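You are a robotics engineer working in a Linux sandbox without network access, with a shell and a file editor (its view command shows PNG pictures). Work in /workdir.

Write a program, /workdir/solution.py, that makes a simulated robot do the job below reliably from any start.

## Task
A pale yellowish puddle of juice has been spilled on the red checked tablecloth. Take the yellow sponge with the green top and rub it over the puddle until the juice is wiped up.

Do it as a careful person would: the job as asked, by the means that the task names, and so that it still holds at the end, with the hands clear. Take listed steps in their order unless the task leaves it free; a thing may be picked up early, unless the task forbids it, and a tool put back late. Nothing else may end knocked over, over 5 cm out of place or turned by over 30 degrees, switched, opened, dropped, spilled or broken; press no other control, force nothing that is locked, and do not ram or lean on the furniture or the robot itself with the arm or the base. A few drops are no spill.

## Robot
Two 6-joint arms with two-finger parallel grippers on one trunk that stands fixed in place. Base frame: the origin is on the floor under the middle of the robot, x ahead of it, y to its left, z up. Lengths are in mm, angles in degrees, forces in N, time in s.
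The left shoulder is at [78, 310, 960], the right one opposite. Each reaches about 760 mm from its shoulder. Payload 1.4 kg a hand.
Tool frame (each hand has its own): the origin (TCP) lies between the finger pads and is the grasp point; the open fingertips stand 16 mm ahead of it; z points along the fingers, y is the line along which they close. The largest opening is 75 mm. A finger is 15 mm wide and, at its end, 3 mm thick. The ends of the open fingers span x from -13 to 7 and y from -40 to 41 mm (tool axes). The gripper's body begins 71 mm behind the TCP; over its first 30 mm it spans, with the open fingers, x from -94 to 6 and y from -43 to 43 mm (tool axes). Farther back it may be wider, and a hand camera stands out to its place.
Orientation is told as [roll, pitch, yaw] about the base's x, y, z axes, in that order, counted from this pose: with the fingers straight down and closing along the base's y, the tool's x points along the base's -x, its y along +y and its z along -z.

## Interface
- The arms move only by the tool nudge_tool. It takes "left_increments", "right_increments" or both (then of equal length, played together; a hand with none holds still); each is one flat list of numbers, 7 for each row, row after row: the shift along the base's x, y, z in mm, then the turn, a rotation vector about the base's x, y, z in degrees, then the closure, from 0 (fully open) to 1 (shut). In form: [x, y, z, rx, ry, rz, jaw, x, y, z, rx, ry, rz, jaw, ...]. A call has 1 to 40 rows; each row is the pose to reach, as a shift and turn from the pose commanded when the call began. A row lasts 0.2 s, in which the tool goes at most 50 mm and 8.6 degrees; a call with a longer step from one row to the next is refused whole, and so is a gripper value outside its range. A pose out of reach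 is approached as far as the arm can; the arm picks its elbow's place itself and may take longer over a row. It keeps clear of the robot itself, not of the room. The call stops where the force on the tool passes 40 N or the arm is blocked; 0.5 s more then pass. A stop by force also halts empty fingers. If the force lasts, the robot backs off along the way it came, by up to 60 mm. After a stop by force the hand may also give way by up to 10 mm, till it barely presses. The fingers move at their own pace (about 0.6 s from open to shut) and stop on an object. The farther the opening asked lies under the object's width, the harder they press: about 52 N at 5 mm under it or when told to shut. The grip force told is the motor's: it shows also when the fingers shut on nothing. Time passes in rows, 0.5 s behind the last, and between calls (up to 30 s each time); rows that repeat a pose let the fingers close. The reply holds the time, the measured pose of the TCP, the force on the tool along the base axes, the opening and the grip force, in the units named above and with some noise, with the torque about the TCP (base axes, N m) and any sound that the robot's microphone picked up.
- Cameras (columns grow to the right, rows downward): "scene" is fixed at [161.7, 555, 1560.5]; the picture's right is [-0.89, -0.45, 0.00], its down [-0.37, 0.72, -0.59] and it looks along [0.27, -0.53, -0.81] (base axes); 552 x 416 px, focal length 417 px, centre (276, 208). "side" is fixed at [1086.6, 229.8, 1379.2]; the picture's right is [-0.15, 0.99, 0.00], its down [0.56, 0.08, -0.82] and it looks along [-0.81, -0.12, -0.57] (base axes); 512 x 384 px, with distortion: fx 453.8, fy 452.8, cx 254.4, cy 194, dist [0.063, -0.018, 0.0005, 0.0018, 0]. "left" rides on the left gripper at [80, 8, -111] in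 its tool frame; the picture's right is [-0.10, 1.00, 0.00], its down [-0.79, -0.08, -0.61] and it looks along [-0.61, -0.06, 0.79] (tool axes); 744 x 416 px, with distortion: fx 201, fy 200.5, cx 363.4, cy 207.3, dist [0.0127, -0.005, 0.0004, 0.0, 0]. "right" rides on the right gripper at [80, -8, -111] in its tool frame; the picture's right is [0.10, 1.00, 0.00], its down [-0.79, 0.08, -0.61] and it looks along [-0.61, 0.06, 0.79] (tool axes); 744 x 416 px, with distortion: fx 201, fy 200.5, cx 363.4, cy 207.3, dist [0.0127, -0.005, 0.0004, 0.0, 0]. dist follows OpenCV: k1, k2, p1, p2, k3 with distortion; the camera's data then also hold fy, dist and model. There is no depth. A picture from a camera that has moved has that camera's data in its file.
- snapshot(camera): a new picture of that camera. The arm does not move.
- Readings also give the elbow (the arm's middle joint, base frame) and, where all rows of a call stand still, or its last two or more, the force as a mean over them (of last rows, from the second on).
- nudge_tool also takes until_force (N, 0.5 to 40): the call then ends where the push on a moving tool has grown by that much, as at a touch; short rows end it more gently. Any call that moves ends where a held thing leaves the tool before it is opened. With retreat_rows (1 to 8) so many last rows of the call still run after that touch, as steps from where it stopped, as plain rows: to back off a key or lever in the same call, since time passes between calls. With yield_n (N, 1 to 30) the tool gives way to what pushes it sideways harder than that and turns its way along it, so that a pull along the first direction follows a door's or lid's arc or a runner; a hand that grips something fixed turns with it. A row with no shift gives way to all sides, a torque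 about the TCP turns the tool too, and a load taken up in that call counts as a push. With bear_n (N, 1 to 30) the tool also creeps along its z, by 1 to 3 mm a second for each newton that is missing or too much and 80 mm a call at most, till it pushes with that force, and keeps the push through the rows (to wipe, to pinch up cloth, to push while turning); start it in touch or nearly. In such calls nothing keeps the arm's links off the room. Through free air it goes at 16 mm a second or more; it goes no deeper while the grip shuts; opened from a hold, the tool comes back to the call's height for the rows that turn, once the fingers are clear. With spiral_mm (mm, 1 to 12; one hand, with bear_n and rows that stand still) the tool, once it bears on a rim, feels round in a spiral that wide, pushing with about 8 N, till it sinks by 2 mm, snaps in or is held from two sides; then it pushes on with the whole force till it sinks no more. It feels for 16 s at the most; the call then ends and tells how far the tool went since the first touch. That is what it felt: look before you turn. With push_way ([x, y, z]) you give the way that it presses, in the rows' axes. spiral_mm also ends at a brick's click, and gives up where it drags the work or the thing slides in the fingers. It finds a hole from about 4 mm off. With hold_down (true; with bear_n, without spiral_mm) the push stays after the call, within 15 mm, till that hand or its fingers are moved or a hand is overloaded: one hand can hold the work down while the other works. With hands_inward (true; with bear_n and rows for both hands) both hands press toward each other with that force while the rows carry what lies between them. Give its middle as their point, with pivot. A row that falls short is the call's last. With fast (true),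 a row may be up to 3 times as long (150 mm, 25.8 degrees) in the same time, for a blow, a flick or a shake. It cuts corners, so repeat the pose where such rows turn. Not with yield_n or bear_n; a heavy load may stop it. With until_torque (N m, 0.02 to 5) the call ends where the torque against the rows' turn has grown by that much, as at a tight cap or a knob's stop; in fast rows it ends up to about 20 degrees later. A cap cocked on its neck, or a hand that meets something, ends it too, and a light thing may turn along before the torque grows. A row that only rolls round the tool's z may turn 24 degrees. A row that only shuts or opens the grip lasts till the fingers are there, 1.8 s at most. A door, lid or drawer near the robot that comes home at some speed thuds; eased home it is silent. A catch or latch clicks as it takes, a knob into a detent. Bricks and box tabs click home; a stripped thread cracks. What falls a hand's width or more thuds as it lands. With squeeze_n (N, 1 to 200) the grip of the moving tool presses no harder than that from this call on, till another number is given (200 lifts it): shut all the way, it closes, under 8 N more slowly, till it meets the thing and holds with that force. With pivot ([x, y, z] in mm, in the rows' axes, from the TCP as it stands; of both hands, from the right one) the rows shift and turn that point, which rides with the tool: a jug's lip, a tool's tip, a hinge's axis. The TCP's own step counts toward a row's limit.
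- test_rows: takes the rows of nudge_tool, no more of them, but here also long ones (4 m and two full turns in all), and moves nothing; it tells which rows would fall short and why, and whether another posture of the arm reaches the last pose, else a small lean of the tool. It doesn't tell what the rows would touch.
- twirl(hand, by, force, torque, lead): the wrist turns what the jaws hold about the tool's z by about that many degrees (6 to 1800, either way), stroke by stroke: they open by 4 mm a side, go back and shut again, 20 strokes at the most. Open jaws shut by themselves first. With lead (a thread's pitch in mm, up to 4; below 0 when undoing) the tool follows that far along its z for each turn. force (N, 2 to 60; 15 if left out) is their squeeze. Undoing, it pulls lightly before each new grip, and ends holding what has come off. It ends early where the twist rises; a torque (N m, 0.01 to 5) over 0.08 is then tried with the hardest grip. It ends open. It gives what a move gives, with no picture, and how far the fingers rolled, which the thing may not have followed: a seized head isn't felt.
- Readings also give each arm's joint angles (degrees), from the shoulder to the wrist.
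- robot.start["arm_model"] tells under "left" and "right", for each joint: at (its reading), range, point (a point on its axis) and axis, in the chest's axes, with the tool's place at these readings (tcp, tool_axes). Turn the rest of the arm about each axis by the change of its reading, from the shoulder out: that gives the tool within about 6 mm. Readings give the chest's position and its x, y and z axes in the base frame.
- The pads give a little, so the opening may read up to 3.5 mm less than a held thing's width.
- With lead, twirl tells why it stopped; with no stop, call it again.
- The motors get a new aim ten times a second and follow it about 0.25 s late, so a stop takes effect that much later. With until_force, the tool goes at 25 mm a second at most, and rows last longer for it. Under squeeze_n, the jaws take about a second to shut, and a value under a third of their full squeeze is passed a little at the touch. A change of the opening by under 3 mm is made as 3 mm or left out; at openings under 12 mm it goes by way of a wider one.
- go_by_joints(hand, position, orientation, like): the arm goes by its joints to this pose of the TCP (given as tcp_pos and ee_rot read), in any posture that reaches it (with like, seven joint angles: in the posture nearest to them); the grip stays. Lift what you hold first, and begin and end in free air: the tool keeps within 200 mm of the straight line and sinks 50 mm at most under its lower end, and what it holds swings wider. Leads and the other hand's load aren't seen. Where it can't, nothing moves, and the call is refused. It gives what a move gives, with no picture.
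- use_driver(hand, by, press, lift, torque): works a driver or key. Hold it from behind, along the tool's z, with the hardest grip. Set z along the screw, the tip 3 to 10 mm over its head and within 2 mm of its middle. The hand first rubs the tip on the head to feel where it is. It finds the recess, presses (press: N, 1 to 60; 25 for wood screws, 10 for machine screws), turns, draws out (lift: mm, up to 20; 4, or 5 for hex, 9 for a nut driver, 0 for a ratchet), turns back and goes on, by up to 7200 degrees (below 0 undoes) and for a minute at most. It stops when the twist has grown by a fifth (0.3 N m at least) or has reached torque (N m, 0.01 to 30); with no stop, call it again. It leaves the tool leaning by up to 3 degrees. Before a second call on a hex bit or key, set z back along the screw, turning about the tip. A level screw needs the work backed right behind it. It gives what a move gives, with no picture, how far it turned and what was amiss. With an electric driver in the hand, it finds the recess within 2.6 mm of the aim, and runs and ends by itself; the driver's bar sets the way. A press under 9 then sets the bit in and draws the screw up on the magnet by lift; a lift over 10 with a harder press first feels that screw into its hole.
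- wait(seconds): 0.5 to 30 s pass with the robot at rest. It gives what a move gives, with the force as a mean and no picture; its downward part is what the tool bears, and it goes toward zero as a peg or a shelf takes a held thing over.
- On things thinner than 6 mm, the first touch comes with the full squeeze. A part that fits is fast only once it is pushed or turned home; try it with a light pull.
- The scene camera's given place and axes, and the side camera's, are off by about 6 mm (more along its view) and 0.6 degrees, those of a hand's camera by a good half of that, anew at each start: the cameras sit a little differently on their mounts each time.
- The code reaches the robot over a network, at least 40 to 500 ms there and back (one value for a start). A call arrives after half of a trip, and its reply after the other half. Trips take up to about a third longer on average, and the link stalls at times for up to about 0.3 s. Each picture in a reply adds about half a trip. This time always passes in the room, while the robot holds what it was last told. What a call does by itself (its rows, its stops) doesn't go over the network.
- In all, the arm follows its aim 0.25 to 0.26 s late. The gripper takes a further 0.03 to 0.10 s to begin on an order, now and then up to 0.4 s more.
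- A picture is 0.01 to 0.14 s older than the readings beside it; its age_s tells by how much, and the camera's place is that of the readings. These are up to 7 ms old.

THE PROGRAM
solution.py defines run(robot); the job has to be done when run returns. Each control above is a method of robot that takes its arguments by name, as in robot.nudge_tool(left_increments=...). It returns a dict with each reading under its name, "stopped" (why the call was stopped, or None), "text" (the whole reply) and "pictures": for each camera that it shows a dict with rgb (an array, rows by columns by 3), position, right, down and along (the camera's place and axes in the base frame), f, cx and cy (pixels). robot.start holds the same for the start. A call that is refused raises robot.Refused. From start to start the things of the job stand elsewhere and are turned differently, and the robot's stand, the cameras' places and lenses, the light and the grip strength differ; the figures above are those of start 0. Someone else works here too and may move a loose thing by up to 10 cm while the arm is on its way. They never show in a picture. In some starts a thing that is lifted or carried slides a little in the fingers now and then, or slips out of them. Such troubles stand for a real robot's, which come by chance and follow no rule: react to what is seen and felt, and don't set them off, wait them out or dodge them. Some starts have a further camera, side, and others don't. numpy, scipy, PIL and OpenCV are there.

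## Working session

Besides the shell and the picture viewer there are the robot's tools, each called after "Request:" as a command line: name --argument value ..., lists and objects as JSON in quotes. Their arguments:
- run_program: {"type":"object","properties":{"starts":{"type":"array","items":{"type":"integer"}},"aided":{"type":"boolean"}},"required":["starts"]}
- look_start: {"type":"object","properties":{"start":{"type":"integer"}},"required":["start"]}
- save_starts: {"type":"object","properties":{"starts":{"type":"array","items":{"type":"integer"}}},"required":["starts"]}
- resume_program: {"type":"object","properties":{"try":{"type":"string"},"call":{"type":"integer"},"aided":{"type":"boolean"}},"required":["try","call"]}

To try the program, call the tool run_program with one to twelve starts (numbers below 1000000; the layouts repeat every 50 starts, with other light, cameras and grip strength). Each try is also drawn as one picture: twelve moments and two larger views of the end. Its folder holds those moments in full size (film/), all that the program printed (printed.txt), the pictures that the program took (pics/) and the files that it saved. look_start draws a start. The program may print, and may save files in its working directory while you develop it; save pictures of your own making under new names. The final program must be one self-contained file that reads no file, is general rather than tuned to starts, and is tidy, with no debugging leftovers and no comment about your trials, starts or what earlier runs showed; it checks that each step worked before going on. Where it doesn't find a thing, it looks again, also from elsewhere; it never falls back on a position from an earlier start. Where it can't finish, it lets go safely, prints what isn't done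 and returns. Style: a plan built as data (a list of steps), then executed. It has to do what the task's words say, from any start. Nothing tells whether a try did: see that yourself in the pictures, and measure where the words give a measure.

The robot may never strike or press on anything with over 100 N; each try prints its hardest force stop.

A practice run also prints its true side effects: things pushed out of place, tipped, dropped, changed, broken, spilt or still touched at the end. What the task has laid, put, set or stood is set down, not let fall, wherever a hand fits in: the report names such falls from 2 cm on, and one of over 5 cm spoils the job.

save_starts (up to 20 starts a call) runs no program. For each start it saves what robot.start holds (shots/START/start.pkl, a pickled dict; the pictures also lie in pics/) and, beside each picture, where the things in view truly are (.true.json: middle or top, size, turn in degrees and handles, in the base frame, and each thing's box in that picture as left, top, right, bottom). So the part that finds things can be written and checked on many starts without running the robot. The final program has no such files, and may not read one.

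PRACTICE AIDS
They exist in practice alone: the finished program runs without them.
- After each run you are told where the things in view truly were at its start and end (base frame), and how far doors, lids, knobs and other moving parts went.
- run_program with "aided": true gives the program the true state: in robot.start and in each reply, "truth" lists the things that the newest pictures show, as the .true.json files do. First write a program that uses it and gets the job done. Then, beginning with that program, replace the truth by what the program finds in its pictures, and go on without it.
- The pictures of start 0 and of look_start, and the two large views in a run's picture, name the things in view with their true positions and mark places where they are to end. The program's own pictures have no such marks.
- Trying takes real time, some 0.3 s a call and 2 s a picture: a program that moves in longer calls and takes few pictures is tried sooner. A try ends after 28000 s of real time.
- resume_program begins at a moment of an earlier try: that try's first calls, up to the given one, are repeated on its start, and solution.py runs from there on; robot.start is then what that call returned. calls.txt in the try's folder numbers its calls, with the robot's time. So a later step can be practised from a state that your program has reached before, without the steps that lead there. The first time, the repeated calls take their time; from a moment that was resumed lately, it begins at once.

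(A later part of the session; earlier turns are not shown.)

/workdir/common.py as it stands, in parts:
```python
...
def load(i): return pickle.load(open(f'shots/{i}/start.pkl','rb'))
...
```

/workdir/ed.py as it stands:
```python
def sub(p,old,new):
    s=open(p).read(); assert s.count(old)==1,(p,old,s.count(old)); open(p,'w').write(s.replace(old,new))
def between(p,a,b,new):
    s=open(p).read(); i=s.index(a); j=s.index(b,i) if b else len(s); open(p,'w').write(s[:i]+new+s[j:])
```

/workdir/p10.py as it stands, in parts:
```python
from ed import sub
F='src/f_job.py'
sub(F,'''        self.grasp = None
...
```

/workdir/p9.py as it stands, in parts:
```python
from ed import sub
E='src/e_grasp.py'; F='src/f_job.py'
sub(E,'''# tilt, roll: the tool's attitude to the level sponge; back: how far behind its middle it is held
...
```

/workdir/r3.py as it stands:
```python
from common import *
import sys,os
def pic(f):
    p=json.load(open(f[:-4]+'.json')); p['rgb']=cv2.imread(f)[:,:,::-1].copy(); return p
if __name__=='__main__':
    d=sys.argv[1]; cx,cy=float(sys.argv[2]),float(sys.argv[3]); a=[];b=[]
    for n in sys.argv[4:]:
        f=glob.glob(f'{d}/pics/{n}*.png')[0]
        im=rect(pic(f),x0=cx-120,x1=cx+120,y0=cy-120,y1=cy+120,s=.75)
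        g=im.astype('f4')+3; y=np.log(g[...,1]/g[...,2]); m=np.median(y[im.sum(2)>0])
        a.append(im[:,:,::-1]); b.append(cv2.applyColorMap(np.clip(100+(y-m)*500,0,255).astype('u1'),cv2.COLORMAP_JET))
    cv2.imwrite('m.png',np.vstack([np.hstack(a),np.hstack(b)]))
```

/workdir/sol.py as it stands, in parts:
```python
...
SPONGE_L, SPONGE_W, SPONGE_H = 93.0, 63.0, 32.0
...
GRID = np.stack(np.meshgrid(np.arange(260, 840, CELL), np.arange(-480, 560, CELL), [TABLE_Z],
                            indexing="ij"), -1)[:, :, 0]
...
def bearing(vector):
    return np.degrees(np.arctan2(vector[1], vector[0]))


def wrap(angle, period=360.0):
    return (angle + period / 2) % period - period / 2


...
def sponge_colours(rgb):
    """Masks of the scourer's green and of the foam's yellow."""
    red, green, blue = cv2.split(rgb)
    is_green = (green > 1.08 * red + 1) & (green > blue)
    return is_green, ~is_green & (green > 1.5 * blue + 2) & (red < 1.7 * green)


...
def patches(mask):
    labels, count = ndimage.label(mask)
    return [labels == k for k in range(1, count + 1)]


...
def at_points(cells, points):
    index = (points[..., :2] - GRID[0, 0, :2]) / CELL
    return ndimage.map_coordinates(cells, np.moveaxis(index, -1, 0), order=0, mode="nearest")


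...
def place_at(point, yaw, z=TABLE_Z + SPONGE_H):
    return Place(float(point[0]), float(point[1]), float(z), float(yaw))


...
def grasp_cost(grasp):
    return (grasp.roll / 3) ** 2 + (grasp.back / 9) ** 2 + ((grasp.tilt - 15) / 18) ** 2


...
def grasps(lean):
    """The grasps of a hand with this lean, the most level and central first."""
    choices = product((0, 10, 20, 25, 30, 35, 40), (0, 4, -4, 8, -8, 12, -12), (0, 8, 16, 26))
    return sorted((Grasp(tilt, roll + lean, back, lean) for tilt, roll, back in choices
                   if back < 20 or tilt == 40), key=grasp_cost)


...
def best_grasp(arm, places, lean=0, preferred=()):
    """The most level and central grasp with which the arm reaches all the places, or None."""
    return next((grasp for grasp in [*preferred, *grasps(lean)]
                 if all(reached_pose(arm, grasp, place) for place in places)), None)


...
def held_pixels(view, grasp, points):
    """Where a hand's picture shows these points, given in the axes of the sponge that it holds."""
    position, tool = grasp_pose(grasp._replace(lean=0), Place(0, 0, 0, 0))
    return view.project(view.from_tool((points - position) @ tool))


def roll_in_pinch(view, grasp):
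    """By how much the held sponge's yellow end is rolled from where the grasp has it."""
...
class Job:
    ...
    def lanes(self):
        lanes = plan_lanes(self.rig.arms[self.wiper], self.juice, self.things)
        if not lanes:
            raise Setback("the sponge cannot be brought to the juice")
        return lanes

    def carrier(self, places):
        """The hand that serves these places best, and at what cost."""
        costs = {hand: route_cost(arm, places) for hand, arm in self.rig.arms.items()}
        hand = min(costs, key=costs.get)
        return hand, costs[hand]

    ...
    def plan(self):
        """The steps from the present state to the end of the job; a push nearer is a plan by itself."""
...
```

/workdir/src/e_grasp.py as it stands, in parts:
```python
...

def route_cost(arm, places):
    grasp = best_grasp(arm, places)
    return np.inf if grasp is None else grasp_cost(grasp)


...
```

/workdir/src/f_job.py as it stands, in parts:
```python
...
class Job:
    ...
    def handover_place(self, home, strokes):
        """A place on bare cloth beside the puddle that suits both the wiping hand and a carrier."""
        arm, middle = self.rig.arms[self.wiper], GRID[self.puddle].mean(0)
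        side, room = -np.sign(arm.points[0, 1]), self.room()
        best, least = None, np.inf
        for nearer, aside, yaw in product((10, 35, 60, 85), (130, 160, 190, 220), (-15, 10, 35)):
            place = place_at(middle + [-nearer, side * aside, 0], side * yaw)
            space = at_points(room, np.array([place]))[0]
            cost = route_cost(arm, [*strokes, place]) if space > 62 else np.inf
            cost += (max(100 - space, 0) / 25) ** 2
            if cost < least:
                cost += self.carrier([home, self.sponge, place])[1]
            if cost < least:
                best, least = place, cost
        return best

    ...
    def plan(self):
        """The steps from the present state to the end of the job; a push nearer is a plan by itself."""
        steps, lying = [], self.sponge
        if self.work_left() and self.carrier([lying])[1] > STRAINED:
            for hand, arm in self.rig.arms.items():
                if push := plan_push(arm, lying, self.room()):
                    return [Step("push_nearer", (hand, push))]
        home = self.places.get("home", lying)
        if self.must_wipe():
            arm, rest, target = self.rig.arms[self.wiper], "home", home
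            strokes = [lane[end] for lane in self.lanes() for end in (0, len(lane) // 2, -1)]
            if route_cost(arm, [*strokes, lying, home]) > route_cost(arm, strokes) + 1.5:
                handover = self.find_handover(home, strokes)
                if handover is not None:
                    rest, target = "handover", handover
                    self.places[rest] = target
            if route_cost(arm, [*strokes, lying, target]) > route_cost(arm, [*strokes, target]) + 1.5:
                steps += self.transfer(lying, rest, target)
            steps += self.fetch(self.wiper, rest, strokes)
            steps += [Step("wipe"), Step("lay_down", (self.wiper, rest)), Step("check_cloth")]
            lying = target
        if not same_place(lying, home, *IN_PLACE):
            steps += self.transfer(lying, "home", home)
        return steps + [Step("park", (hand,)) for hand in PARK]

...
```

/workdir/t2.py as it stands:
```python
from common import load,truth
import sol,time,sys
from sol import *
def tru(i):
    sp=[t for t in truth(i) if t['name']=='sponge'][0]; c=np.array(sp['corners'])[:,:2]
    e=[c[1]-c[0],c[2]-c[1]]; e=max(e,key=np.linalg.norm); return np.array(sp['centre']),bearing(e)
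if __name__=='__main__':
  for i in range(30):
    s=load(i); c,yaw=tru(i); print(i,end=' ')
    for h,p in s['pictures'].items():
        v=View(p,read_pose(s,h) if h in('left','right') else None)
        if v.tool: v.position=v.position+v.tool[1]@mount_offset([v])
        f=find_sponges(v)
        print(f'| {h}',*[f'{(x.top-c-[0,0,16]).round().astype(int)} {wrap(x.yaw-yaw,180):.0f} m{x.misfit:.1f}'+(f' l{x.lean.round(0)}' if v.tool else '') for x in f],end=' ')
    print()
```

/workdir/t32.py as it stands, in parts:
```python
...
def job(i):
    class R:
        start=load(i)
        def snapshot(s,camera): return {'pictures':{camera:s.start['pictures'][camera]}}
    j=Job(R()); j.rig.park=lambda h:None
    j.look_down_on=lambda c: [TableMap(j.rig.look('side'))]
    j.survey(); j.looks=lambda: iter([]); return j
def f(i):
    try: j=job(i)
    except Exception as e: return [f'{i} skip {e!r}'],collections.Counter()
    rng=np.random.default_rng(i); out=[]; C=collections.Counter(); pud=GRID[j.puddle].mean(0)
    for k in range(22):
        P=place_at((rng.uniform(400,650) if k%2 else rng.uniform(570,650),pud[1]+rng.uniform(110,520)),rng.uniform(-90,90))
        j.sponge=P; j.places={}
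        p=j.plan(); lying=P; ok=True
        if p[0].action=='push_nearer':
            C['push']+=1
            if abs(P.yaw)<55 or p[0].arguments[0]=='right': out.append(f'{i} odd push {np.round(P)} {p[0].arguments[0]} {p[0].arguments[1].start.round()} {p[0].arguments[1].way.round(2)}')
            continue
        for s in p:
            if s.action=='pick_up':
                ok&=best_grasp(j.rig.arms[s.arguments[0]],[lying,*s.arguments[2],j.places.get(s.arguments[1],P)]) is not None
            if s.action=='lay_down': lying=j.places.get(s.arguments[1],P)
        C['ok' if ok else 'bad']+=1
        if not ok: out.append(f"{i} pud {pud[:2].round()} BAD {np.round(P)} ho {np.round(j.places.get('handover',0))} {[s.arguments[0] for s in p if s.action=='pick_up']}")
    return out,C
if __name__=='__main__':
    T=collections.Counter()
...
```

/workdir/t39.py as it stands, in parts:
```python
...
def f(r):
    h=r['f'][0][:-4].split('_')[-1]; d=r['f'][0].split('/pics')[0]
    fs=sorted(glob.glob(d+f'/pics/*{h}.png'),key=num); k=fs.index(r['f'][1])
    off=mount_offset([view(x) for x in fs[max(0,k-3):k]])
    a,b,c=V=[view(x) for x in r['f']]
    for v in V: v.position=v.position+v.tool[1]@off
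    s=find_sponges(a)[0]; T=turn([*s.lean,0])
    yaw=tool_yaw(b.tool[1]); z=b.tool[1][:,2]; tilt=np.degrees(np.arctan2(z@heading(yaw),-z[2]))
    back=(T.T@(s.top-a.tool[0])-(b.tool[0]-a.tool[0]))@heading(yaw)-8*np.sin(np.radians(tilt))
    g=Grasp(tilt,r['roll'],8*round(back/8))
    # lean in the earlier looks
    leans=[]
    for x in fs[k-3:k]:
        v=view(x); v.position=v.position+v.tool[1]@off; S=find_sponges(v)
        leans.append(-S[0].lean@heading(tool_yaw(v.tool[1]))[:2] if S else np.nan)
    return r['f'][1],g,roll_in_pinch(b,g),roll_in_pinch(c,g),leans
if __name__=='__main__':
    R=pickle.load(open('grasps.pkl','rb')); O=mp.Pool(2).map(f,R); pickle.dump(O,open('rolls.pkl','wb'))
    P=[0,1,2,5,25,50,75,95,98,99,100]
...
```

```bash
cd /workdir && for d in runs/041*; do echo $d; grep -h "ROLL\|plan ->" $d/trace.txt | cut -c1-260; cat $d/printed.txt; done; python3 t36.py 041; python3 - <<'EOF'
import pickle,numpy as np
for r in pickle.load(open('/workdir/grasps.pkl','rb')): print(r['f'][1][5:].replace('/pics',''),'gap',np.round(r['gap'],1),'roll',round(r['roll'],1),'lean',round(r['leanroll'],1),'dep',np.round(r['depth']))
EOF
```

```text
runs/041_start507
[13.6] plan -> park(right) pick_up(left,handover,()) lay_down(left,handover) park(left) pick_up(right,handover,[P(565,-239,792.0,8)]) wipe() lay_down(right,handover) check_cloth() park(right) pick_up(left,home,()) lay_down(left,home) park(left) park(right)  (4
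   ROLL 1.9 Grasp(tilt=40, roll=-10, back=8, lean=-2)
   ROLL 3.2 Grasp(tilt=40, roll=-10, back=8, lean=-2)
   ROLL -0.1 Grasp(tilt=35, roll=-1, back=0, lean=-1)
   ROLL 0.7 Grasp(tilt=35, roll=-1, back=0, lean=-1)
   ROLL 2.0 Grasp(tilt=40, roll=-10, back=8, lean=-2)
   ROLL 3.8 Grasp(tilt=40, roll=-10, back=8, lean=-2)
Done: the juice is wiped up and the sponge is laid down
runs/041_start532
[14.1] plan -> park(right) pick_up(left,handover,()) lay_down(left,handover) park(left) pick_up(right,handover,[P(511,-147,792.0,14)]) wipe() lay_down(right,handover) check_cloth() park(right) pick_up(left,home,()) lay_down(left,home) park(left) park(right)  (
   ROLL 0.3 Grasp(tilt=10, roll=-1, back=0, lean=-1)
   ROLL -0.1 Grasp(tilt=10, roll=-1, back=0, lean=-1)
   ROLL -1.8 Grasp(tilt=35, roll=0, back=0, lean=-4)
   ROLL 0.0 Grasp(tilt=35, roll=0, back=0, lean=-4)
   ROLL 1.5 Grasp(tilt=10, roll=0, back=0, lean=0)
   ROLL 0.7 Grasp(tilt=10, roll=0, back=0, lean=0)
Done: the juice is wiped up and the sponge is laid down
runs/041_start574
[14.8] plan -> park(right) pick_up(left,handover,()) lay_down(left,handover) park(left) pick_up(right,handover,[P(565,-142,792.0,13)]) wipe() lay_down(right,handover) check_cloth() park(right) pick_up(left,home,()) lay_down(left,home) park(left) park(right)  (
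   ROLL 4.4 Grasp(tilt=30, roll=-7, back=0, lean=1)
   ROLL 6.4 Grasp(tilt=30, roll=-7, back=0, lean=1)
   ROLL -0.8 Grasp(tilt=40, roll=0, back=0, lean=0)
   ROLL -0.7 Grasp(tilt=40, roll=0, back=0, lean=0)
   ROLL 0.6 Grasp(tilt=40, roll=-4, back=16, lean=0)
   ROLL 1.0 Grasp(tilt=40, roll=-4, back=16, lean=0)
Done: the juice is wiped up and the sponge is laid down
runs/041_start582
[16.9] plan -> park(left) pick_up(right,home,[P(515,-149,792.0,14)]) wipe() lay_down(right,home) check_cloth() park(left) park(right)  
   ROLL 1.5 Grasp(tilt=40, roll=-6, back=0, lean=-6)
   ROLL 0.6 Grasp(tilt=40, roll=-6, back=0, lean=-6)
Done: the juice is wiped up and the sponge is laid down
10
041_start507/023_left.png gap [2.9 8.1] roll -9.6 lean 1.6 dep [22.  9.]
041_start507/129_left.png gap [3.9 7. ] roll -9.8 lean 1.9 dep [22.  9.]
041_start507/059_right.png gap [5.9 6.1] roll -0.9 lean 0.6 dep [27. 25.]
041_start532/023_left.png gap [5.5 6.5] roll -1.0 lean 1.0 dep [26. 24.]
041_start532/131_left.png gap [5.1 6.8] roll 0.9 lean -0.8 dep [25. 26.]
041_start532/058_right.png gap [6.1 5.9] roll 0.5 lean 3.7 dep [19. 20.]
041_start574/024_left.png gap [2.1 9.2] roll -8.0 lean -1.1 dep [25. 14.]
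041_start574/135_left.png gap [4.5 7.3] roll -4.1 lean -0.2 dep [20. 14.]
041_start574/059_right.png gap [6. 6.] roll 0.3 lean 0.1 dep [20. 21.]
041_start582/030_right.png gap [5.2 6.5] roll -5.3 lean 5.8 dep [19. 12.]
```

```bash
cd /workdir && ls shots | sort -n | tr '\n' ' '; cat > t40.py <<'EOF'
from t32 import *
def f(i):
    try: j=job(i)
    except Exception as e: return f'{i} skip {e!r}'
    arm=j.rig.arms[j.wiper]; strokes=[lane[end] for lane in j.lanes() for end in (0,len(lane)//2,-1)]
    def c(P,lean):
        g=best_grasp(arm,P,lean); return (round(grasp_cost(g),1),g.tilt,g.roll) if g else (np.inf,)
    S=[c(strokes,l) for l in(0,-4,4)]; D=[c([*strokes,j.sponge],l) for l in(0,-4,4)]
    return f'{i} {j.wiper} {np.round(j.sponge)} S{S} D{D} direct {D[0][0]<=S[0][0]+1.5} {max(D[1][0],D[2][0])<=max(S[1][0],S[2][0])+1.5}'.replace('np.float64','')
if __name__=='__main__':
    for o in mp.Pool(2).imap(f,range(40)): print(o,flush=True)
EOF
time python3 t40.py
```

```text
0 1 2 3 4 5 6 7 8 9 10 11 12 13 14 15 16 17 18 19 20 21 22 23 24 25 26 27 28 29 0 right [519.   2. 792.  54.] S[(0.3, 25, 0), (0.3, 25, 0), (0.3, 25, 0)] D[(0.3, 25, 0), (0.3, 25, 0), (0.3, 25, 0)] direct True True
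1 right [417. 227. 792. -49.] S[(0.3, 25, 0), (0.1, 20, 0), (0.3, 25, 0)] D[(inf,), (inf,), (inf,)] direct False False
2 right [434. 196. 792.  13.] S[(0.1, 20, 0), (0.1, 10, 0), (0.1, 20, 0)] D[(2.7, 40, 0), (1.9, 40, 0), (4.5, 40, 4)] direct False False
3 right [439. 138. 792.  11.] S[(0.1, 20, 0), (0.1, 20, 0), (0.1, 20, 0)] D[(0.7, 30, 0), (0.7, 30, 0), (1.2, 35, 0)] direct True True
4 right [563. 102. 792.  19.] S[(1.9, 40, 0), (1.2, 35, 0), (1.9, 40, 0)] D[(2.7, 40, 0), (1.9, 40, 0), (4.5, 40, 4)] direct True False
5 right [618.  49. 792. -11.] S[(1.9, 40, 0), (1.9, 40, 0), (1.9, 40, 0)] D[(26.3, 40, 12), (17.4, 40, 8), (38.7, 40, 16)] direct False False
6 right [455.  56. 792.  61.] S[(1.2, 35, 0), (1.2, 35, 0), (1.9, 40, 0)] D[(1.2, 35, 0), (1.2, 35, 0), (1.9, 40, 0)] direct True True
7 right [644.  11. 792.   4.] S[(1.2, 35, 0), (1.2, 35, 0), (1.2, 35, 0)] D[(12.1, 40, 4), (6.9, 40, 4), (17.4, 40, 8)] direct False False
8 right [509.  68. 792.  -1.] S[(0.1, 20, 0), (0.1, 20, 0), (0.1, 20, 0)] D[(0.7, 30, 0), (0.7, 30, 0), (1.2, 35, 0)] direct True True
9 right [541. 244. 792. -76.] S[(0.3, 25, 0), (0.3, 25, 0), (0.3, 25, 0)] D[(inf,), (inf,), (inf,)] direct False False
10 right [530. 277. 792.  54.] S[(0.7, 30, 0), (0.3, 25, 0), (0.7, 30, 0)] D[(inf,), (inf,), (inf,)] direct False False
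11 right [535.  74. 792. -51.] S[(0.7, 30, 0), (0.3, 25, 0), (0.7, 30, 0)] D[(inf,), (inf,), (inf,)] direct False False
12 skip AttributeError("'R' object has no attribute 'nudge_tool'")
13 right [479. 142. 792. -27.] S[(0.7, 30, 0), (0.3, 25, 0), (0.7, 30, 0)] D[(inf,), (inf,), (inf,)] direct False False
14 right [563.  73. 792. -59.] S[(1.9, 40, 0), (1.9, 40, 0), (1.9, 40, 0)] D[(inf,), (inf,), (inf,)] direct False False
15 right [448.  52. 792.   2.] S[(0.1, 20, 0), (0.1, 20, 0), (0.1, 20, 0)] D[(0.1, 20, 0), (0.1, 20, 0), (0.1, 20, 0)] direct True True
16 right [477.  13. 792. -12.] S[(0.3, 25, 0), (0.3, 25, 0), (0.3, 25, 0)] D[(0.3, 25, 0), (0.3, 25, 0), (0.3, 25, 0)] direct True True
17 right [526. 201. 792.  74.] S[(0.1, 20, 0), (0.1, 20, 0), (0.1, 20, 0)] D[(inf,), (inf,), (inf,)] direct False False
18 right [497. 279. 792.  57.] S[(0.7, 30, 0), (0.7, 30, 0), (0.7, 30, 0)] D[(inf,), (inf,), (inf,)] direct False False
19 right [459.  68. 792.  65.] S[(0.1, 20, 0), (0.1, 20, 0), (0.1, 20, 0)] D[(0.1, 20, 0), (0.1, 20, 0), (0.1, 20, 0)] direct True True
20 right [586. 222. 792.  48.] S[(1.2, 35, 0), (1.2, 35, 0), (1.2, 35, 0)] D[(inf,), (inf,), (inf,)] direct False False
21 right [463. 378. 792.  54.] S[(1.2, 35, 0), (1.2, 35, 0), (1.2, 35, 0)] D[(inf,), (inf,), (inf,)] direct False False
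22 right [445. 165. 792. -23.] S[(0.7, 30, 0), (0.7, 30, 0), (0.7, 30, 0)] D[(inf,), (inf,), (inf,)] direct False False
23 right [608. 171. 792. -26.] S[(1.9, 40, 0), (1.9, 40, 0), (2.7, 40, 0)] D[(inf,), (inf,), (inf,)] direct False False
24 right [617. 233. 792.  64.] S[(1.9, 40, 0), (1.9, 40, 0), (2.7, 40, 0)] D[(inf,), (inf,), (inf,)] direct False False
25 right [636. 300. 792.   1.] S[(1.9, 40, 0), (1.9, 40, 0), (1.9, 40, 0)] D[(inf,), (inf,), (inf,)] direct False False
26 right [434. 118. 792. -83.] S[(1.2, 35, 0), (1.2, 35, 0), (1.2, 35, 0)] D[(1.2, 35, 0), (1.2, 35, 0), (1.2, 35, 0)] direct True True
27 right [608. -25. 792.  22.] S[(1.2, 35, 0), (1.2, 35, 0), (1.9, 40, 0)] D[(1.2, 35, 0), (1.2, 35, 0), (1.9, 40, 0)] direct True True
28 right [512. 240. 792.  33.] S[(1.9, 40, 0), (1.9, 40, 0), (2.7, 40, 0)] D[(inf,), (inf,), (inf,)] direct False False
29 right [552. 191. 792. -43.] S[(0.3, 25, 0), (0.3, 25, 0), (0.7, 30, 0)] D[(inf,), (inf,), (inf,)] direct False False
30 skip FileNotFoundError(2, 'No such file or directory')
31 skip FileNotFoundError(2, 'No such file or directory')
32 skip FileNotFoundError(2, 'No such file or directory')
33 skip FileNotFoundError(2, 'No such file or directory')
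34 skip FileNotFoundError(2, 'No such file or directory')
35 skip FileNotFoundError(2, 'No such file or directory')
36 skip FileNotFoundError(2, 'No such file or directory')
37 skip FileNotFoundError(2, 'No such file or directory')
38 skip FileNotFoundError(2, 'No such file or directory')
39 skip FileNotFoundError(2, 'No such file or directory')
real	1m30.773s
user	2m51.951s
sys	0m1.206s
```

```bash
cd /workdir && cat > p11.py <<'EOF'
from ed import sub
E='src/e_grasp.py'; F='src/f_job.py'
sub(E,'''def route_cost(arm, places):
    grasp = best_grasp(arm, places)
    return np.inf if grasp is None else grasp_cost(grasp)
''','''def route_cost(arm, places, lean=0):
    grasp = best_grasp(arm, places, lean)
    return np.inf if grasp is None else grasp_cost(grasp)


def wiping_cost(arm, places):
    """Rubbing needs a level grasp, so the arm must be able to make up for a lean to either side."""
    return max(route_cost(arm, places, lean) for lean in (-4, 4))
''')
sub(F,'cost = route_cost(arm, [*strokes, place])','cost = wiping_cost(arm, [*strokes, place])')
sub(F,'if route_cost(arm, [*strokes, lying, home]) > route_cost(arm, strokes) + 1.5:','if wiping_cost(arm, [*strokes, lying, home]) > wiping_cost(arm, strokes) + 1.5:')
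sub(F,'if route_cost(arm, [*strokes, lying, target]) > route_cost(arm, [*strokes, target]) + 1.5:','if wiping_cost(arm, [*strokes, lying, target]) > wiping_cost(arm, [*strokes, target]) + 1.5:')
EOF
python3 p11.py; ./build.sh; time python3 t32.py 2>&1 | cut -c1-200 | tail -30
```

```text
9 odd push [633. -12. 792.  78.] right [654. -94. 794.] [-0.32  0.95  0.  ]
9 odd push [634.  46. 792.  40.] left [628. -30. 794.] [-0.46  0.89  0.  ]
12 skip AttributeError("'R' object has no attribute 'nudge_tool'")
24 odd push [640.  94. 792.  44.] left [635.  16. 794.] [-0.43  0.9   0.  ]
24 pud [577. -51.] BAD [645.  72. 792.  55.] ho 0 ['right']
Counter({'ok': 176, 'push': 21, 'bad': 1})
real	2m41.054s
user	5m7.873s
sys	0m0.681s
```

```bash
cd /workdir && cat > t41.py <<'EOF'
from t32 import *
j=job(24); P=place_at((645,72),55); j.sponge=P
arm=j.rig.arms['right']; strokes=[lane[end] for lane in j.lanes() for end in (0,len(lane)//2,-1)]
print(j.carrier([P]),[best_grasp(a,[P]) for a in j.rig.arms.values()],wiping_cost(arm,strokes))
room=j.room(); middle=GRID[j.puddle].mean(0)
for nearer, aside, yaw in product((10, 35, 60, 85), (130, 160, 190, 220), (-15, 10, 35)):
    p=place_at(middle+[-nearer,aside,0],yaw); s=at_points(room,np.array([p]))[0]
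    print(np.round(p),round(s),*( (round(wiping_cost(arm,[*strokes,p]),1),j.carrier([P,p])) if s>62 else ()))
print([s.action for s in j.plan()])
EOF
python3 t41.py
```

```text
('left', inf) [None, None] 2.7191358024691357
[567.  79. 792. -15.] 74 26.3 ('left', inf)
[567.  79. 792.  10.] 74 4.5 ('left', inf)
[567.  79. 792.  35.] 74 2.7 ('left', inf)
[567. 109. 792. -15.] 104 inf ('left', inf)
[567. 109. 792.  10.] 104 12.1 ('left', inf)
[567. 109. 792.  35.] 104 2.7 ('left', inf)
[567. 139. 792. -15.] 111 inf ('left', inf)
[567. 139. 792.  10.] 111 38.7 ('left', inf)
[567. 139. 792.  35.] 111 12.1 ('left', inf)
[567. 169. 792. -15.] 111 inf ('left', inf)
[567. 169. 792.  10.] 111 inf ('left', inf)
[567. 169. 792.  35.] 111 inf ('left', inf)
[542.  79. 792. -15.] 78 17.4 ('left', inf)
[542.  79. 792.  10.] 78 2.7 ('left', inf)
[542.  79. 792.  35.] 78 2.7 ('left', inf)
[542. 109. 792. -15.] 86 31.2 ('left', inf)
[542. 109. 792.  10.] 86 4.5 ('left', inf)
[542. 109. 792.  35.] 86 2.7 ('left', inf)
[542. 139. 792. -15.] 88 inf ('left', inf)
[542. 139. 792.  10.] 88 17.4 ('left', inf)
[542. 139. 792.  35.] 88 4.5 ('left', inf)
[542. 169. 792. -15.] 87 inf ('left', inf)
[542. 169. 792.  10.] 87 inf ('left', inf)
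[542. 169. 792.  35.] 87 17.4 ('left', inf)
[517.  79. 792. -15.] 62
[517.  79. 792.  10.] 62
[517.  79. 792.  35.] 62
[517. 109. 792. -15.] 60
[517. 109. 792.  10.] 60
[517. 109. 792.  35.] 60
[517. 139. 792. -15.] 62
[517. 139. 792.  10.] 62
[517. 139. 792.  35.] 62
[517. 169. 792. -15.] 61
[517. 169. 792.  10.] 61
[517. 169. 792.  35.] 61
[492.  79. 792. -15.] 38
[492.  79. 792.  10.] 38
[492.  79. 792.  35.] 38
[492. 109. 792. -15.] 36
[492. 109. 792.  10.] 36
[492. 109. 792.  35.] 36
[492. 139. 792. -15.] 38
[492. 139. 792.  10.] 38
[492. 139. 792.  35.] 38
[492. 169. 792. -15.] 38
[492. 169. 792.  10.] 38
[492. 169. 792.  35.] 38
['push_nearer']
```

Request:
run_program --starts '[604,632,633,607,625,605,614,602,626,627,635,609]'

```text
start 604: the program ran to its end; ended at 186 s after 128 calls; force stops 0; side effects: none; picture: runs/042_start604/film.png
truly, at the start (base frame, mm): sponge middle [565.0, 98.0, 776.0]; turmeric slice middle [697.0, 136.0, 767.0], turned 50.0 degrees; turmeric slice middle [702.0, 170.0, 768.0], turned 120.0 degrees; chilli middle [709.0, 47.0, 764.0], turned -90.0 degrees; blue saucer middle [715.0, 145.0, 769.0], turned -90.0 degrees; turmeric slice middle [719.0, 153.0, 773.0], turned -170.0 degrees; turmeric slice middle [718.0, 150.0, 768.0], turned -90.0 degrees; chilli middle [708.0, 16.0, 763.0], turned -93.0 degrees
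truly, at the end (base frame, mm): sponge middle [563.0, 98.0, 776.0]; white lid middle [705.0, -335.0, 875.0], turned -90.0 degrees; empty jar middle [705.0, -335.0, 819.0], turned -90.0 degrees
Done: the juice is wiped up and the sponge is laid down

start 632: the program ran to its end; ended at 256 s after 124 calls; force stops 0; side effects: none; picture: runs/042_start632/film.png
truly, at the start (base frame, mm): sponge middle [486.0, 86.0, 776.0]; turmeric slice middle [702.0, 170.0, 768.0], turned 120.0 degrees; turmeric slice middle [697.0, 136.0, 767.0], turned 50.0 degrees; ginger slice middle [699.0, 269.0, 768.0], turned -20.0 degrees; ginger slice middle [704.0, 297.0, 773.0], turned -170.0 degrees; chilli middle [708.0, -85.0, 763.0], turned -89.0 degrees; ginger slice middle [702.0, 298.0, 768.0], turned -90.0 degrees; chilli middle [709.0, -51.0, 764.0], turned -90.0 degrees; turmeric slice middle [719.0, 153.0, 773.0], turned -170.0 degrees; blue saucer middle [715.0, 145.0, 769.0], turned -90.0 degrees; chilli middle [709.0, -23.0, 763.0], turned -95.0 degrees; turmeric slice middle [718.0, 150.0, 768.0], turned -90.0 degrees; white saucer middle [715.0, 280.0, 769.0], turned -90.0 degrees; chilli middle [708.0, 16.0, 763.0], turned -93.0 degrees; turmeric root middle [709.0, -184.0, 768.0], turned -90.0 degrees; ginger slice middle [727.0, 259.0, 767.0], turned 50.0 degrees
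truly, at the end (base frame, mm): sponge middle [485.0, 89.0, 776.0]; empty jar middle [705.0, -335.0, 819.0], turned -90.0 degrees
Done: the juice is wiped up and the sponge is laid down

start 633: the program ran to its end; ended at 253 s after 156 calls; force stops 0; side effects: none; picture: runs/042_start633/film.png
truly, at the start (base frame, mm): sponge middle [604.0, 181.0, 776.0]
truly, at the end (base frame, mm): sponge middle [593.0, 270.0, 776.0]; white lid middle [705.0, -335.0, 875.0], turned -90.0 degrees; empty jar middle [705.0, -335.0, 819.0], turned -90.0 degrees
Setback: the sponge lies out of the left hand's reach
Done: the juice is wiped up and the sponge is laid down

start 607: the program ran to its end; ended at 196 s after 125 calls; force stops 0; side effects: none; picture: runs/042_start607/film.png
truly, at the start (base frame, mm): sponge middle [642.0, 13.0, 776.0]
truly, at the end (base frame, mm): sponge middle [638.0, 14.0, 776.0]
Done: the juice is wiped up and the sponge is laid down

start 625: the program ran to its end; ended at 193 s after 126 calls; force stops 0; side effects: none; picture: runs/042_start625/film.png
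truly, at the start (base frame, mm): sponge middle [635.0, 302.0, 776.0]
truly, at the end (base frame, mm): sponge middle [634.0, 302.0, 776.0]
Done: the juice is wiped up and the sponge is laid down

start 605: the program ran to its end; ended at 206 s after 129 calls; force stops 0; side effects: none; picture: runs/042_start605/film.png
truly, at the start (base frame, mm): sponge middle [619.0, 44.0, 776.0]; ginger slice middle [749.0, 219.0, 768.0], turned -20.0 degrees; turmeric slice middle [752.0, 120.0, 768.0], turned 120.0 degrees; turmeric slice middle [747.0, 86.0, 767.0], turned 50.0 degrees; ginger slice middle [754.0, 247.0, 773.0], turned -170.0 degrees; ginger slice middle [752.0, 248.0, 768.0], turned -90.0 degrees; white saucer middle [765.0, 230.0, 769.0], turned -90.0 degrees
truly, at the end (base frame, mm): sponge middle [615.0, 44.0, 776.0]
Done: the juice is wiped up and the sponge is laid down

start 614: the program ran to its end; ended at 240 s after 127 calls; force stops 0; side effects: none; picture: runs/042_start614/film.png
truly, at the start (base frame, mm): sponge middle [565.0, 71.0, 776.0]
truly, at the end (base frame, mm): sponge middle [566.0, 72.0, 776.0]
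Done: the juice is wiped up and the sponge is laid down

start 602: the program ran to its end; ended at 181 s after 124 calls; force stops 0; side effects: none; picture: runs/042_start602/film.png
truly, at the start (base frame, mm): sponge middle [435.0, 190.0, 776.0]; chilli middle [658.0, -185.0, 763.0], turned -89.0 degrees; chilli middle [659.0, -151.0, 764.0], turned -90.0 degrees; chilli middle [659.0, -123.0, 763.0], turned -95.0 degrees; chilli middle [658.0, -84.0, 763.0], turned -93.0 degrees; chilli middle [659.0, -53.0, 764.0], turned -90.0 degrees; turmeric root middle [659.0, -284.0, 768.0], turned -90.0 degrees; turmeric root middle [648.0, -331.0, 768.0], turned -90.0 degrees; lemon wedge middle [671.0, 531.0, 770.0], turned -85.0 degrees; turmeric slice middle [647.0, 36.0, 767.0], turned 50.0 degrees; lemon wedge middle [672.0, 577.0, 770.0], turned -98.0 degrees; white lid middle [655.0, -435.0, 875.0], turned -90.0 degrees; turmeric slice middle [676.0, 28.0, 769.0], turned -20.0 degrees; blue saucer middle [665.0, 45.0, 769.0], turned -90.0 degrees; steel plate middle [690.0, 555.0, 770.0], turned -90.0 degrees; turmeric slice middle [669.0, 53.0, 773.0], turned -170.0 degrees
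truly, at the end (base frame, mm): sponge middle [425.0, 191.0, 776.0]; empty jar middle [655.0, -435.0, 819.0], turned -90.0 degrees; turmeric root middle [648.0, -331.0, 768.0], turned -90.0 degrees; turmeric root middle [659.0, -284.0, 768.0], turned -90.0 degrees; lemon wedge middle [671.0, 531.0, 770.0], turned -85.0 degrees; lemon wedge middle [672.0, 577.0, 770.0], turned -98.0 degrees
Done: the juice is wiped up and the sponge is laid down

start 626: the program ran to its end; ended at 125 s after 70 calls; force stops 0; side effects: none; picture: runs/042_start626/film.png
truly, at the start (base frame, mm): sponge middle [436.0, 122.0, 776.0]
truly, at the end (base frame, mm): sponge middle [432.0, 118.0, 776.0]; white lid middle [705.0, -335.0, 875.0], turned -90.0 degrees; empty jar middle [705.0, -335.0, 819.0], turned -90.0 degrees
Done: the juice is wiped up and the sponge is laid down

start 627: the program ran to its end; ended at 109 s after 70 calls; force stops 0; side effects: none; picture: runs/042_start627/film.png
truly, at the start (base frame, mm): sponge middle [608.0, -22.0, 776.0]
truly, at the end (base frame, mm): sponge middle [601.0, -25.0, 776.0]
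Done: the juice is wiped up and the sponge is laid down

start 635: the program ran to its end; ended at 210 s after 129 calls; force stops 0; side effects: none; picture: runs/042_start635/film.png
truly, at the start (base frame, mm): sponge middle [533.0, 176.0, 776.0]; turmeric slice middle [652.0, 170.0, 768.0], turned 120.0 degrees; turmeric slice middle [647.0, 136.0, 767.0], turned 50.0 degrees; ginger slice middle [649.0, 269.0, 768.0], turned -20.0 degrees; turmeric slice middle [669.0, 153.0, 773.0], turned -170.0 degrees; ginger slice middle [654.0, 297.0, 773.0], turned -170.0 degrees; blue saucer middle [665.0, 145.0, 769.0], turned -90.0 degrees; ginger slice middle [652.0, 298.0, 768.0], turned -90.0 degrees; turmeric slice middle [668.0, 150.0, 768.0], turned -90.0 degrees; white saucer middle [665.0, 280.0, 769.0], turned -90.0 degrees; chilli middle [658.0, -85.0, 763.0], turned -89.0 degrees; turmeric slice middle [676.0, 128.0, 769.0], turned -20.0 degrees; ginger slice middle [677.0, 259.0, 767.0], turned 50.0 degrees; chilli middle [659.0, -51.0, 764.0], turned -90.0 degrees; chilli middle [659.0, 47.0, 764.0], turned -90.0 degrees; chilli middle [659.0, -23.0, 763.0], turned -95.0 degrees
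truly, at the end (base frame, mm): sponge middle [527.0, 179.0, 776.0]; white lid middle [655.0, -335.0, 875.0], turned -90.0 degrees; empty jar middle [655.0, -335.0, 819.0], turned -90.0 degrees; measuring jug middle [705.0, -450.0, 818.0], turned -30.0 degrees; turmeric root middle [648.0, -231.0, 768.0], turned -90.0 degrees; candle middle [640.0, 415.0, 782.0], turned -90.0 degrees
Done: the juice is wiped up and the sponge is laid down

start 609: the program ran to its end; ended at 189 s after 128 calls; force stops 0; side effects: none; picture: runs/042_start609/film.png
truly, at the start (base frame, mm): sponge middle [544.0, 246.0, 776.0]; chilli middle [708.0, -84.0, 763.0], turned -93.0 degrees; chilli middle [709.0, -123.0, 763.0], turned -95.0 degrees; chilli middle [709.0, -151.0, 764.0], turned -90.0 degrees; chilli middle [709.0, -53.0, 764.0], turned -90.0 degrees; chilli middle [708.0, -185.0, 763.0], turned -89.0 degrees; turmeric slice middle [697.0, 36.0, 767.0], turned 50.0 degrees; lemon wedge middle [721.0, 532.0, 770.0], turned -85.0 degrees
truly, at the end (base frame, mm): sponge middle [540.0, 246.0, 776.0]; white lid middle [705.0, -435.0, 875.0], turned -90.0 degrees; empty jar middle [705.0, -435.0, 819.0], turned -90.0 degrees; turmeric root middle [698.0, -331.0, 768.0], turned -90.0 degrees
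Done: the juice is wiped up and the sponge is laid down
```

```bash
cd /workdir && for d in runs/042*; do echo $d $(grep -h "ROLL" $d/trace.txt | sed 's/Grasp//;s/[a-z]*=//g;s/ROLL//' | tr -d '\n' | tr -s ' '); done; grep -h "plan ->\|measure_sponge\|find_sponge\|push" runs/042_start633/trace.txt | cut -c1-200 | head -30; python3 t12.py 042
```

```text
runs/042_start602 -1.0 (10, 1, 0, 1) 1.2 (10, 1, 0, 1) -1.3 (20, -2, 0, -2) 0.1 (20, -2, 0, -2) 1.5 (10, 1, 0, 1) 1.1 (10, 1, 0, 1)
runs/042_start604 1.9 (20, -1, 0, -1) 2.0 (20, -1, 0, -1) -0.6 (40, 2, 0, 2) -0.7 (40, 2, 0, 2) 1.4 (20, -1, 0, -1) -0.1 (20, -1, 0, -1)
runs/042_start605 -0.8 (35, 2, 0, 2) -2.4 (35, 2, 0, 2) -0.3 (40, 1, 0, 1) 0.2 (40, 1, 0, 1) 1.4 (35, 0, 0, 4) 1.7 (35, 0, 0, 4)
runs/042_start607 2.5 (40, -10, 8, -2) 4.4 (40, -10, 8, -2) -1.0 (35, -1, 0, -1) -0.2 (35, -1, 0, -1) 1.8 (40, -6, 16, -2) 2.6 (40, -6, 16, -2)
runs/042_start609 0.5 (20, -1, 0, -1) 2.0 (20, -1, 0, -1) -0.2 (25, 1, 0, 1) 0.8 (25, 1, 0, 1) 2.4 (20, 0, 0, 0) 2.3 (20, 0, 0, 0)
runs/042_start614 -0.6 (25, -2, 0, -2) 2.8 (25, -2, 0, -2) -0.9 (40, -1, 0, -1) 0.6 (40, -1, 0, -1) 1.5 (25, 1, 0, 1) 0.9 (25, 1, 0, 1)
runs/042_start625 1.7 (25, -1, 0, -1) 1.0 (25, -1, 0, -1) 0.1 (40, -2, 0, -2) 0.7 (40, -2, 0, -2) 1.6 (25, -2, 0, -2) 1.2 (25, -2, 0, -2)
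runs/042_start626 1.4 (40, 0, 0, 4) 0.9 (40, 0, 0, 4)
runs/042_start627 -0.5 (35, 1, 0, 1) -0.8 (35, 1, 0, 1)
runs/042_start632 0.4 (10, -1, 0, -1) 2.1 (10, -1, 0, -1) -0.4 (35, 0, 0, -4) -0.1 (35, 0, 0, -4) 3.1 (10, 0, 0, 0) 1.9 (10, 0, 0, 0)
runs/042_start633 3.5 (20, 0, 0, 4) 4.2 (20, 0, 0, 4) -1.4 (40, 2, 0, 2) -1.0 (40, 2, 0, 2) -0.4 (20, 1, 0, 1) -1.3 (20, 1, 0, 1)
runs/042_start635 2.6 (10, 1, 0, 5) 3.7 (10, 1, 0, 5) -1.5 (30, 0, 0, 0) -1.2 (30, 0, 0, 0) 1.8 (10, 2, 0, 2) -1.3 (10, 2, 0, 2)
[13.9] find_sponge -> P(598,181,792.0,83)  
[13.9] plan -> park(right) pick_up(left,handover,()) lay_down(left,handover) park(left) pick_up(right,handover,[P(515,-147,792.0,14)]) wipe() lay_down(right,handover) check_cloth() park(right) pick_up
[27.1] measure_sponge left -> P(621,173,804.0,80)  
[32.3] find_sponge -> P(621,173,804.0,80)  
[32.3] plan -> push_nearer(left,Push(start=array([644.56006196,  90.918767  , 806.        ]), way=array([-0.31755915,  0.94823846,  0.        ]), tool=array([[-0.77121258,  0.337078  ,  0.54000886],
[38.4] measure_sponge left -> P(603,178,797.9,80)  
[40.5] measure_sponge left -> P(602,177,798.4,80)  
[65.0] find_sponge -> P(589,272,792.0,56)  
[65.0] push_nearer left Push(start=array([644.56006196,  90.918767  , 806.        ]), way=array([-0.31755915,  0.94823846,  0.        ]), tool=array([[-0.77121258,  0.337078  ,  0.54000886],
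[65.0] find_sponge -> P(589,272,792.0,56)  
[65.0] plan -> park(right) pick_up(left,handover,()) lay_down(left,handover) park(left) pick_up(right,handover,[P(515,-147,792.0,14)]) wipe() lay_down(right,handover) check_cloth() park(right) pick_up
[71.6] measure_sponge left -> P(601,269,804.0,52)  
[75.3] measure_sponge left -> P(594,269,796.9,52)  
[78.0] measure_sponge left -> P(593,269,796.6,53)  
[80.6] measure_sponge left -> P(593,269,796.2,53)  
[106.5] measure_sponge left -> P(526,109,797.2,35)  
[115.6] measure_sponge right -> P(528,120,792.4,38)  
[119.2] measure_sponge right -> P(527,117,792.1,38)  
[121.7] measure_sponge right -> P(527,117,792.0,38)  
[207.9] measure_sponge right -> P(528,110,790.9,35)  
[219.2] measure_sponge left -> P(523,101,797.3,32)  
[222.3] measure_sponge left -> P(521,100,797.0,32)  
[224.9] measure_sponge left -> P(521,100,796.8,32)  
[249.2] measure_sponge left -> P(594,264,796.9,51)  
```

View /workdir/m.png

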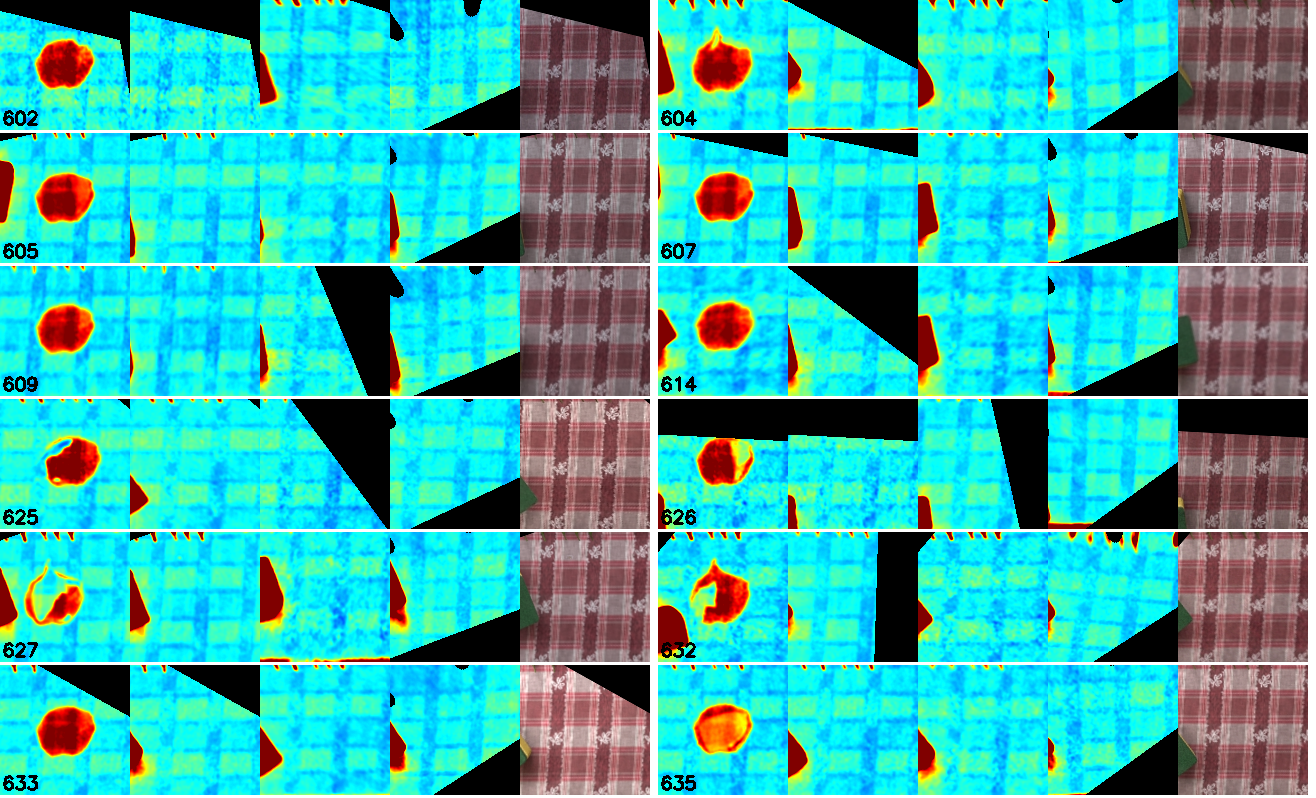

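```bash
cd /workdir && python3 t36.py 017 02 03 04 && cat > t42.py <<'EOF'
from t7 import *
import pickle
R=pickle.load(open('grasps.pkl','rb')); out=[]
for r in R:
    im=cv2.GaussianBlur(cv2.imread(r['f'][2])[...,::-1].astype('f4'),(0,0),1)[60:260,260:490]
    g,y=sponge_colours(im); q=im[...,1]/(im[...,2]+1e-3)
    a=max(patches(ndimage.binary_opening(y,iterations=3)),key=np.sum)
    b=a&(q>1.8)
    out.append((np.median(q[a]),np.percentile(q[a],15),b.sum()/a.sum(),a.sum(),np.median(im[a][:,1]),r['f'][2]))
for k in range(5): print(np.percentile([o[k] for o in out],[0,1,5,50,95,100]).round(2))
for o in sorted(out,key=lambda o:o[2])[:6]: print(np.round(o[:5],2),o[5])
for o in sorted(out)[:4]: print(np.round(o[:5],2),o[5])
EOF
python3 t42.py
```

```text
267
[1.87 1.93 2.02 2.49 2.83 3.18]
[1.67 1.7  1.74 2.2  2.52 2.7 ]
[0.69 0.74 0.8  0.97 0.98 0.99]
[1263.   1463.64 1786.6  3640.   5337.3  6587.  ]
[ 33.43  38.06  42.39  55.81  82.94 175.06]
[1.8700e+00 1.6700e+00 6.9000e-01 1.7860e+03 1.6308e+02] runs/040_start532/pics/112_left.png
[1.8900e+00 1.6700e+00 7.0000e-01 1.7220e+03 1.3693e+02] runs/041_start532/pics/027_left.png
[2.000e+00 1.690e+00 7.400e-01 1.263e+03 5.817e+01] runs/030_start39/pics/027_left.png
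[1.9600e+00 1.7000e+00 7.5000e-01 2.1130e+03 1.7506e+02] runs/034_start283/pics/085_left.png
[2.010e+00 1.720e+00 7.500e-01 1.591e+03 7.810e+01] runs/021_start1/pics/025_left.png
[2.010e+00 1.700e+00 7.500e-01 1.395e+03 8.178e+01] runs/017_start29/pics/033_left.png
[1.8700e+00 1.6700e+00 6.9000e-01 1.7860e+03 1.6308e+02] runs/040_start532/pics/112_left.png
[1.8900e+00 1.6700e+00 7.0000e-01 1.7220e+03 1.3693e+02] runs/041_start532/pics/027_left.png
[1.890e+00 1.710e+00 7.700e-01 3.149e+03 1.431e+02] runs/030_start38/pics/027_left.png
[1.950e+00 1.740e+00 8.000e-01 3.169e+03 1.255e+02] runs/042_start609/pics/027_left.png
```

```bash
cd /workdir && python3 - <<'EOF'
s=open('t39.py').read()
s=s.replace("return r['f'][1],g,roll_in_pinch(b,g),roll_in_pinch(c,g),leans","plane=np.stack(np.meshgrid([-SPONGE_L/2],np.arange(-46,47),np.arange(-55,15)),-1)[:,0]\n    return r['f'][1],g,[cv2.remap(cv2.GaussianBlur(v.rgb,(0,0),1.0),held_pixels(v,g,plane).astype('f4'),None,1) for v in(b,c)]")
s=s[:s.index("    P=[0,1")]
s=s.replace("    for x in fs[k-3:k]:","    for x in []:")
open('t43.py','w').write(s)
EOF
python3 t43.py; cat > t44.py <<'EOF'
from sol import *
import pickle
O=pickle.load(open('rolls.pkl','rb'))
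plane=np.stack(np.meshgrid([-SPONGE_L/2],np.arange(-46,47),np.arange(-55,15)),-1)[:,0]
def ang(foam):
    face=max(patches(ndimage.binary_opening(foam,iterations=3)),key=np.sum,default=None)
    return np.inf if face is None else wrap(bearing(np.linalg.eigh(np.cov(plane[face][:,1:].T))[1][:,-1]),180)
def v0(rgb): return ang(sponge_colours(rgb)[1]&(rgb[...,1]>1.8*rgb[...,2]))
def v1(rgb): return ang(sponge_colours(rgb)[1])
def v2(rgb,k=.8):
    y=sponge_colours(rgb)[1]; q=rgb[...,1]/(rgb[...,2]+1e-3); return ang(y&(q>k*np.median(q[y])))
P=[0,1,2,5,25,50,75,95,98,99,100]
for v in(v0,v1,v2):
    A=np.array([[v(x) for x in o[2]] for o in O]); print(np.percentile(A[:,0],P).round(1)); print(np.percentile(A[:,1],P).round(1))
    for k in np.argsort(-abs(A).max(1))[:6]: print('   ',O[k][0],np.round(O[k][1],1),A[k].round(1))
EOF
python3 t44.py
```

```text
[-16.8  -2.9  -2.6  -1.6  -0.4   0.3   1.7   3.    3.4   3.6   5.9]
[-29.   -5.2  -3.6  -2.   -0.5   0.3   1.7   3.9   4.8   5.    6.3]
    runs/039_start532/pics/025_right.png [31.2 -7.3  0.   0. ] [-16.8 -29. ]
    runs/040_start532/pics/025_right.png [31.5 -8.   0.   0. ] [ -1.4 -10.2]
    runs/038_start57/pics/134_right.png [41.  7. 24.  0.] [-4.8 -7.3]
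    runs/038_start24/pics/023_left.png [ 30.9 -10.7   0.    0. ] [3.2 6.3]
    runs/034_start133/pics/110_left.png [10.1 -5.8  0.   0. ] [5.9 4.9]
    runs/039_start507/pics/132_left.png [41.1 -9.8  8.   0. ] [2.8 5.6]
[-16.7  -2.4  -2.1  -1.4  -0.4   0.3   1.8   2.9   3.5   3.9   4.3]
[-29.2  -5.1  -3.6  -1.8  -0.6   0.4   1.7   3.9   5.    5.5   6.5]
    runs/039_start532/pics/025_right.png [31.2 -7.3  0.   0. ] [-16.7 -29.2]
    runs/040_start532/pics/025_right.png [31.5 -8.   0.   0. ] [ -1.8 -10.8]
    runs/038_start57/pics/134_right.png [41.  7. 24.  0.] [-4.4 -7.5]
    runs/038_start24/pics/023_left.png [ 30.9 -10.7   0.    0. ] [2.9 6.5]
    runs/039_start507/pics/132_left.png [41.1 -9.8  8.   0. ] [3.4 5.8]
    runs/017_start7/pics/023_left.png [ 41.2 -10.2   0.    0. ] [3.2 5.7]
[-16.8  -3.4  -3.2  -1.6  -0.2   0.7   2.    3.5   4.5   4.9   5.8]
[-29.   -5.8  -3.6  -1.9  -0.2   0.7   1.8   4.4   5.3   5.4   6.6]
    runs/039_start532/pics/025_right.png [31.2 -7.3  0.   0. ] [-16.8 -29. ]
    runs/040_start532/pics/025_right.png [31.5 -8.   0.   0. ] [ -1.6 -10.2]
    runs/038_start24/pics/023_left.png [ 30.9 -10.7   0.    0. ] [4.8 6.6]
    runs/038_start57/pics/134_right.png [41.  7. 24.  0.] [-4.5 -6.4]
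    runs/041_start574/pics/024_left.png [31.6 -8.   0.   0. ] [4.  6.1]
    runs/020_start678910/pics/022_left.png [10.1 -1.5  0.   0. ] [5.8 4.2]
```

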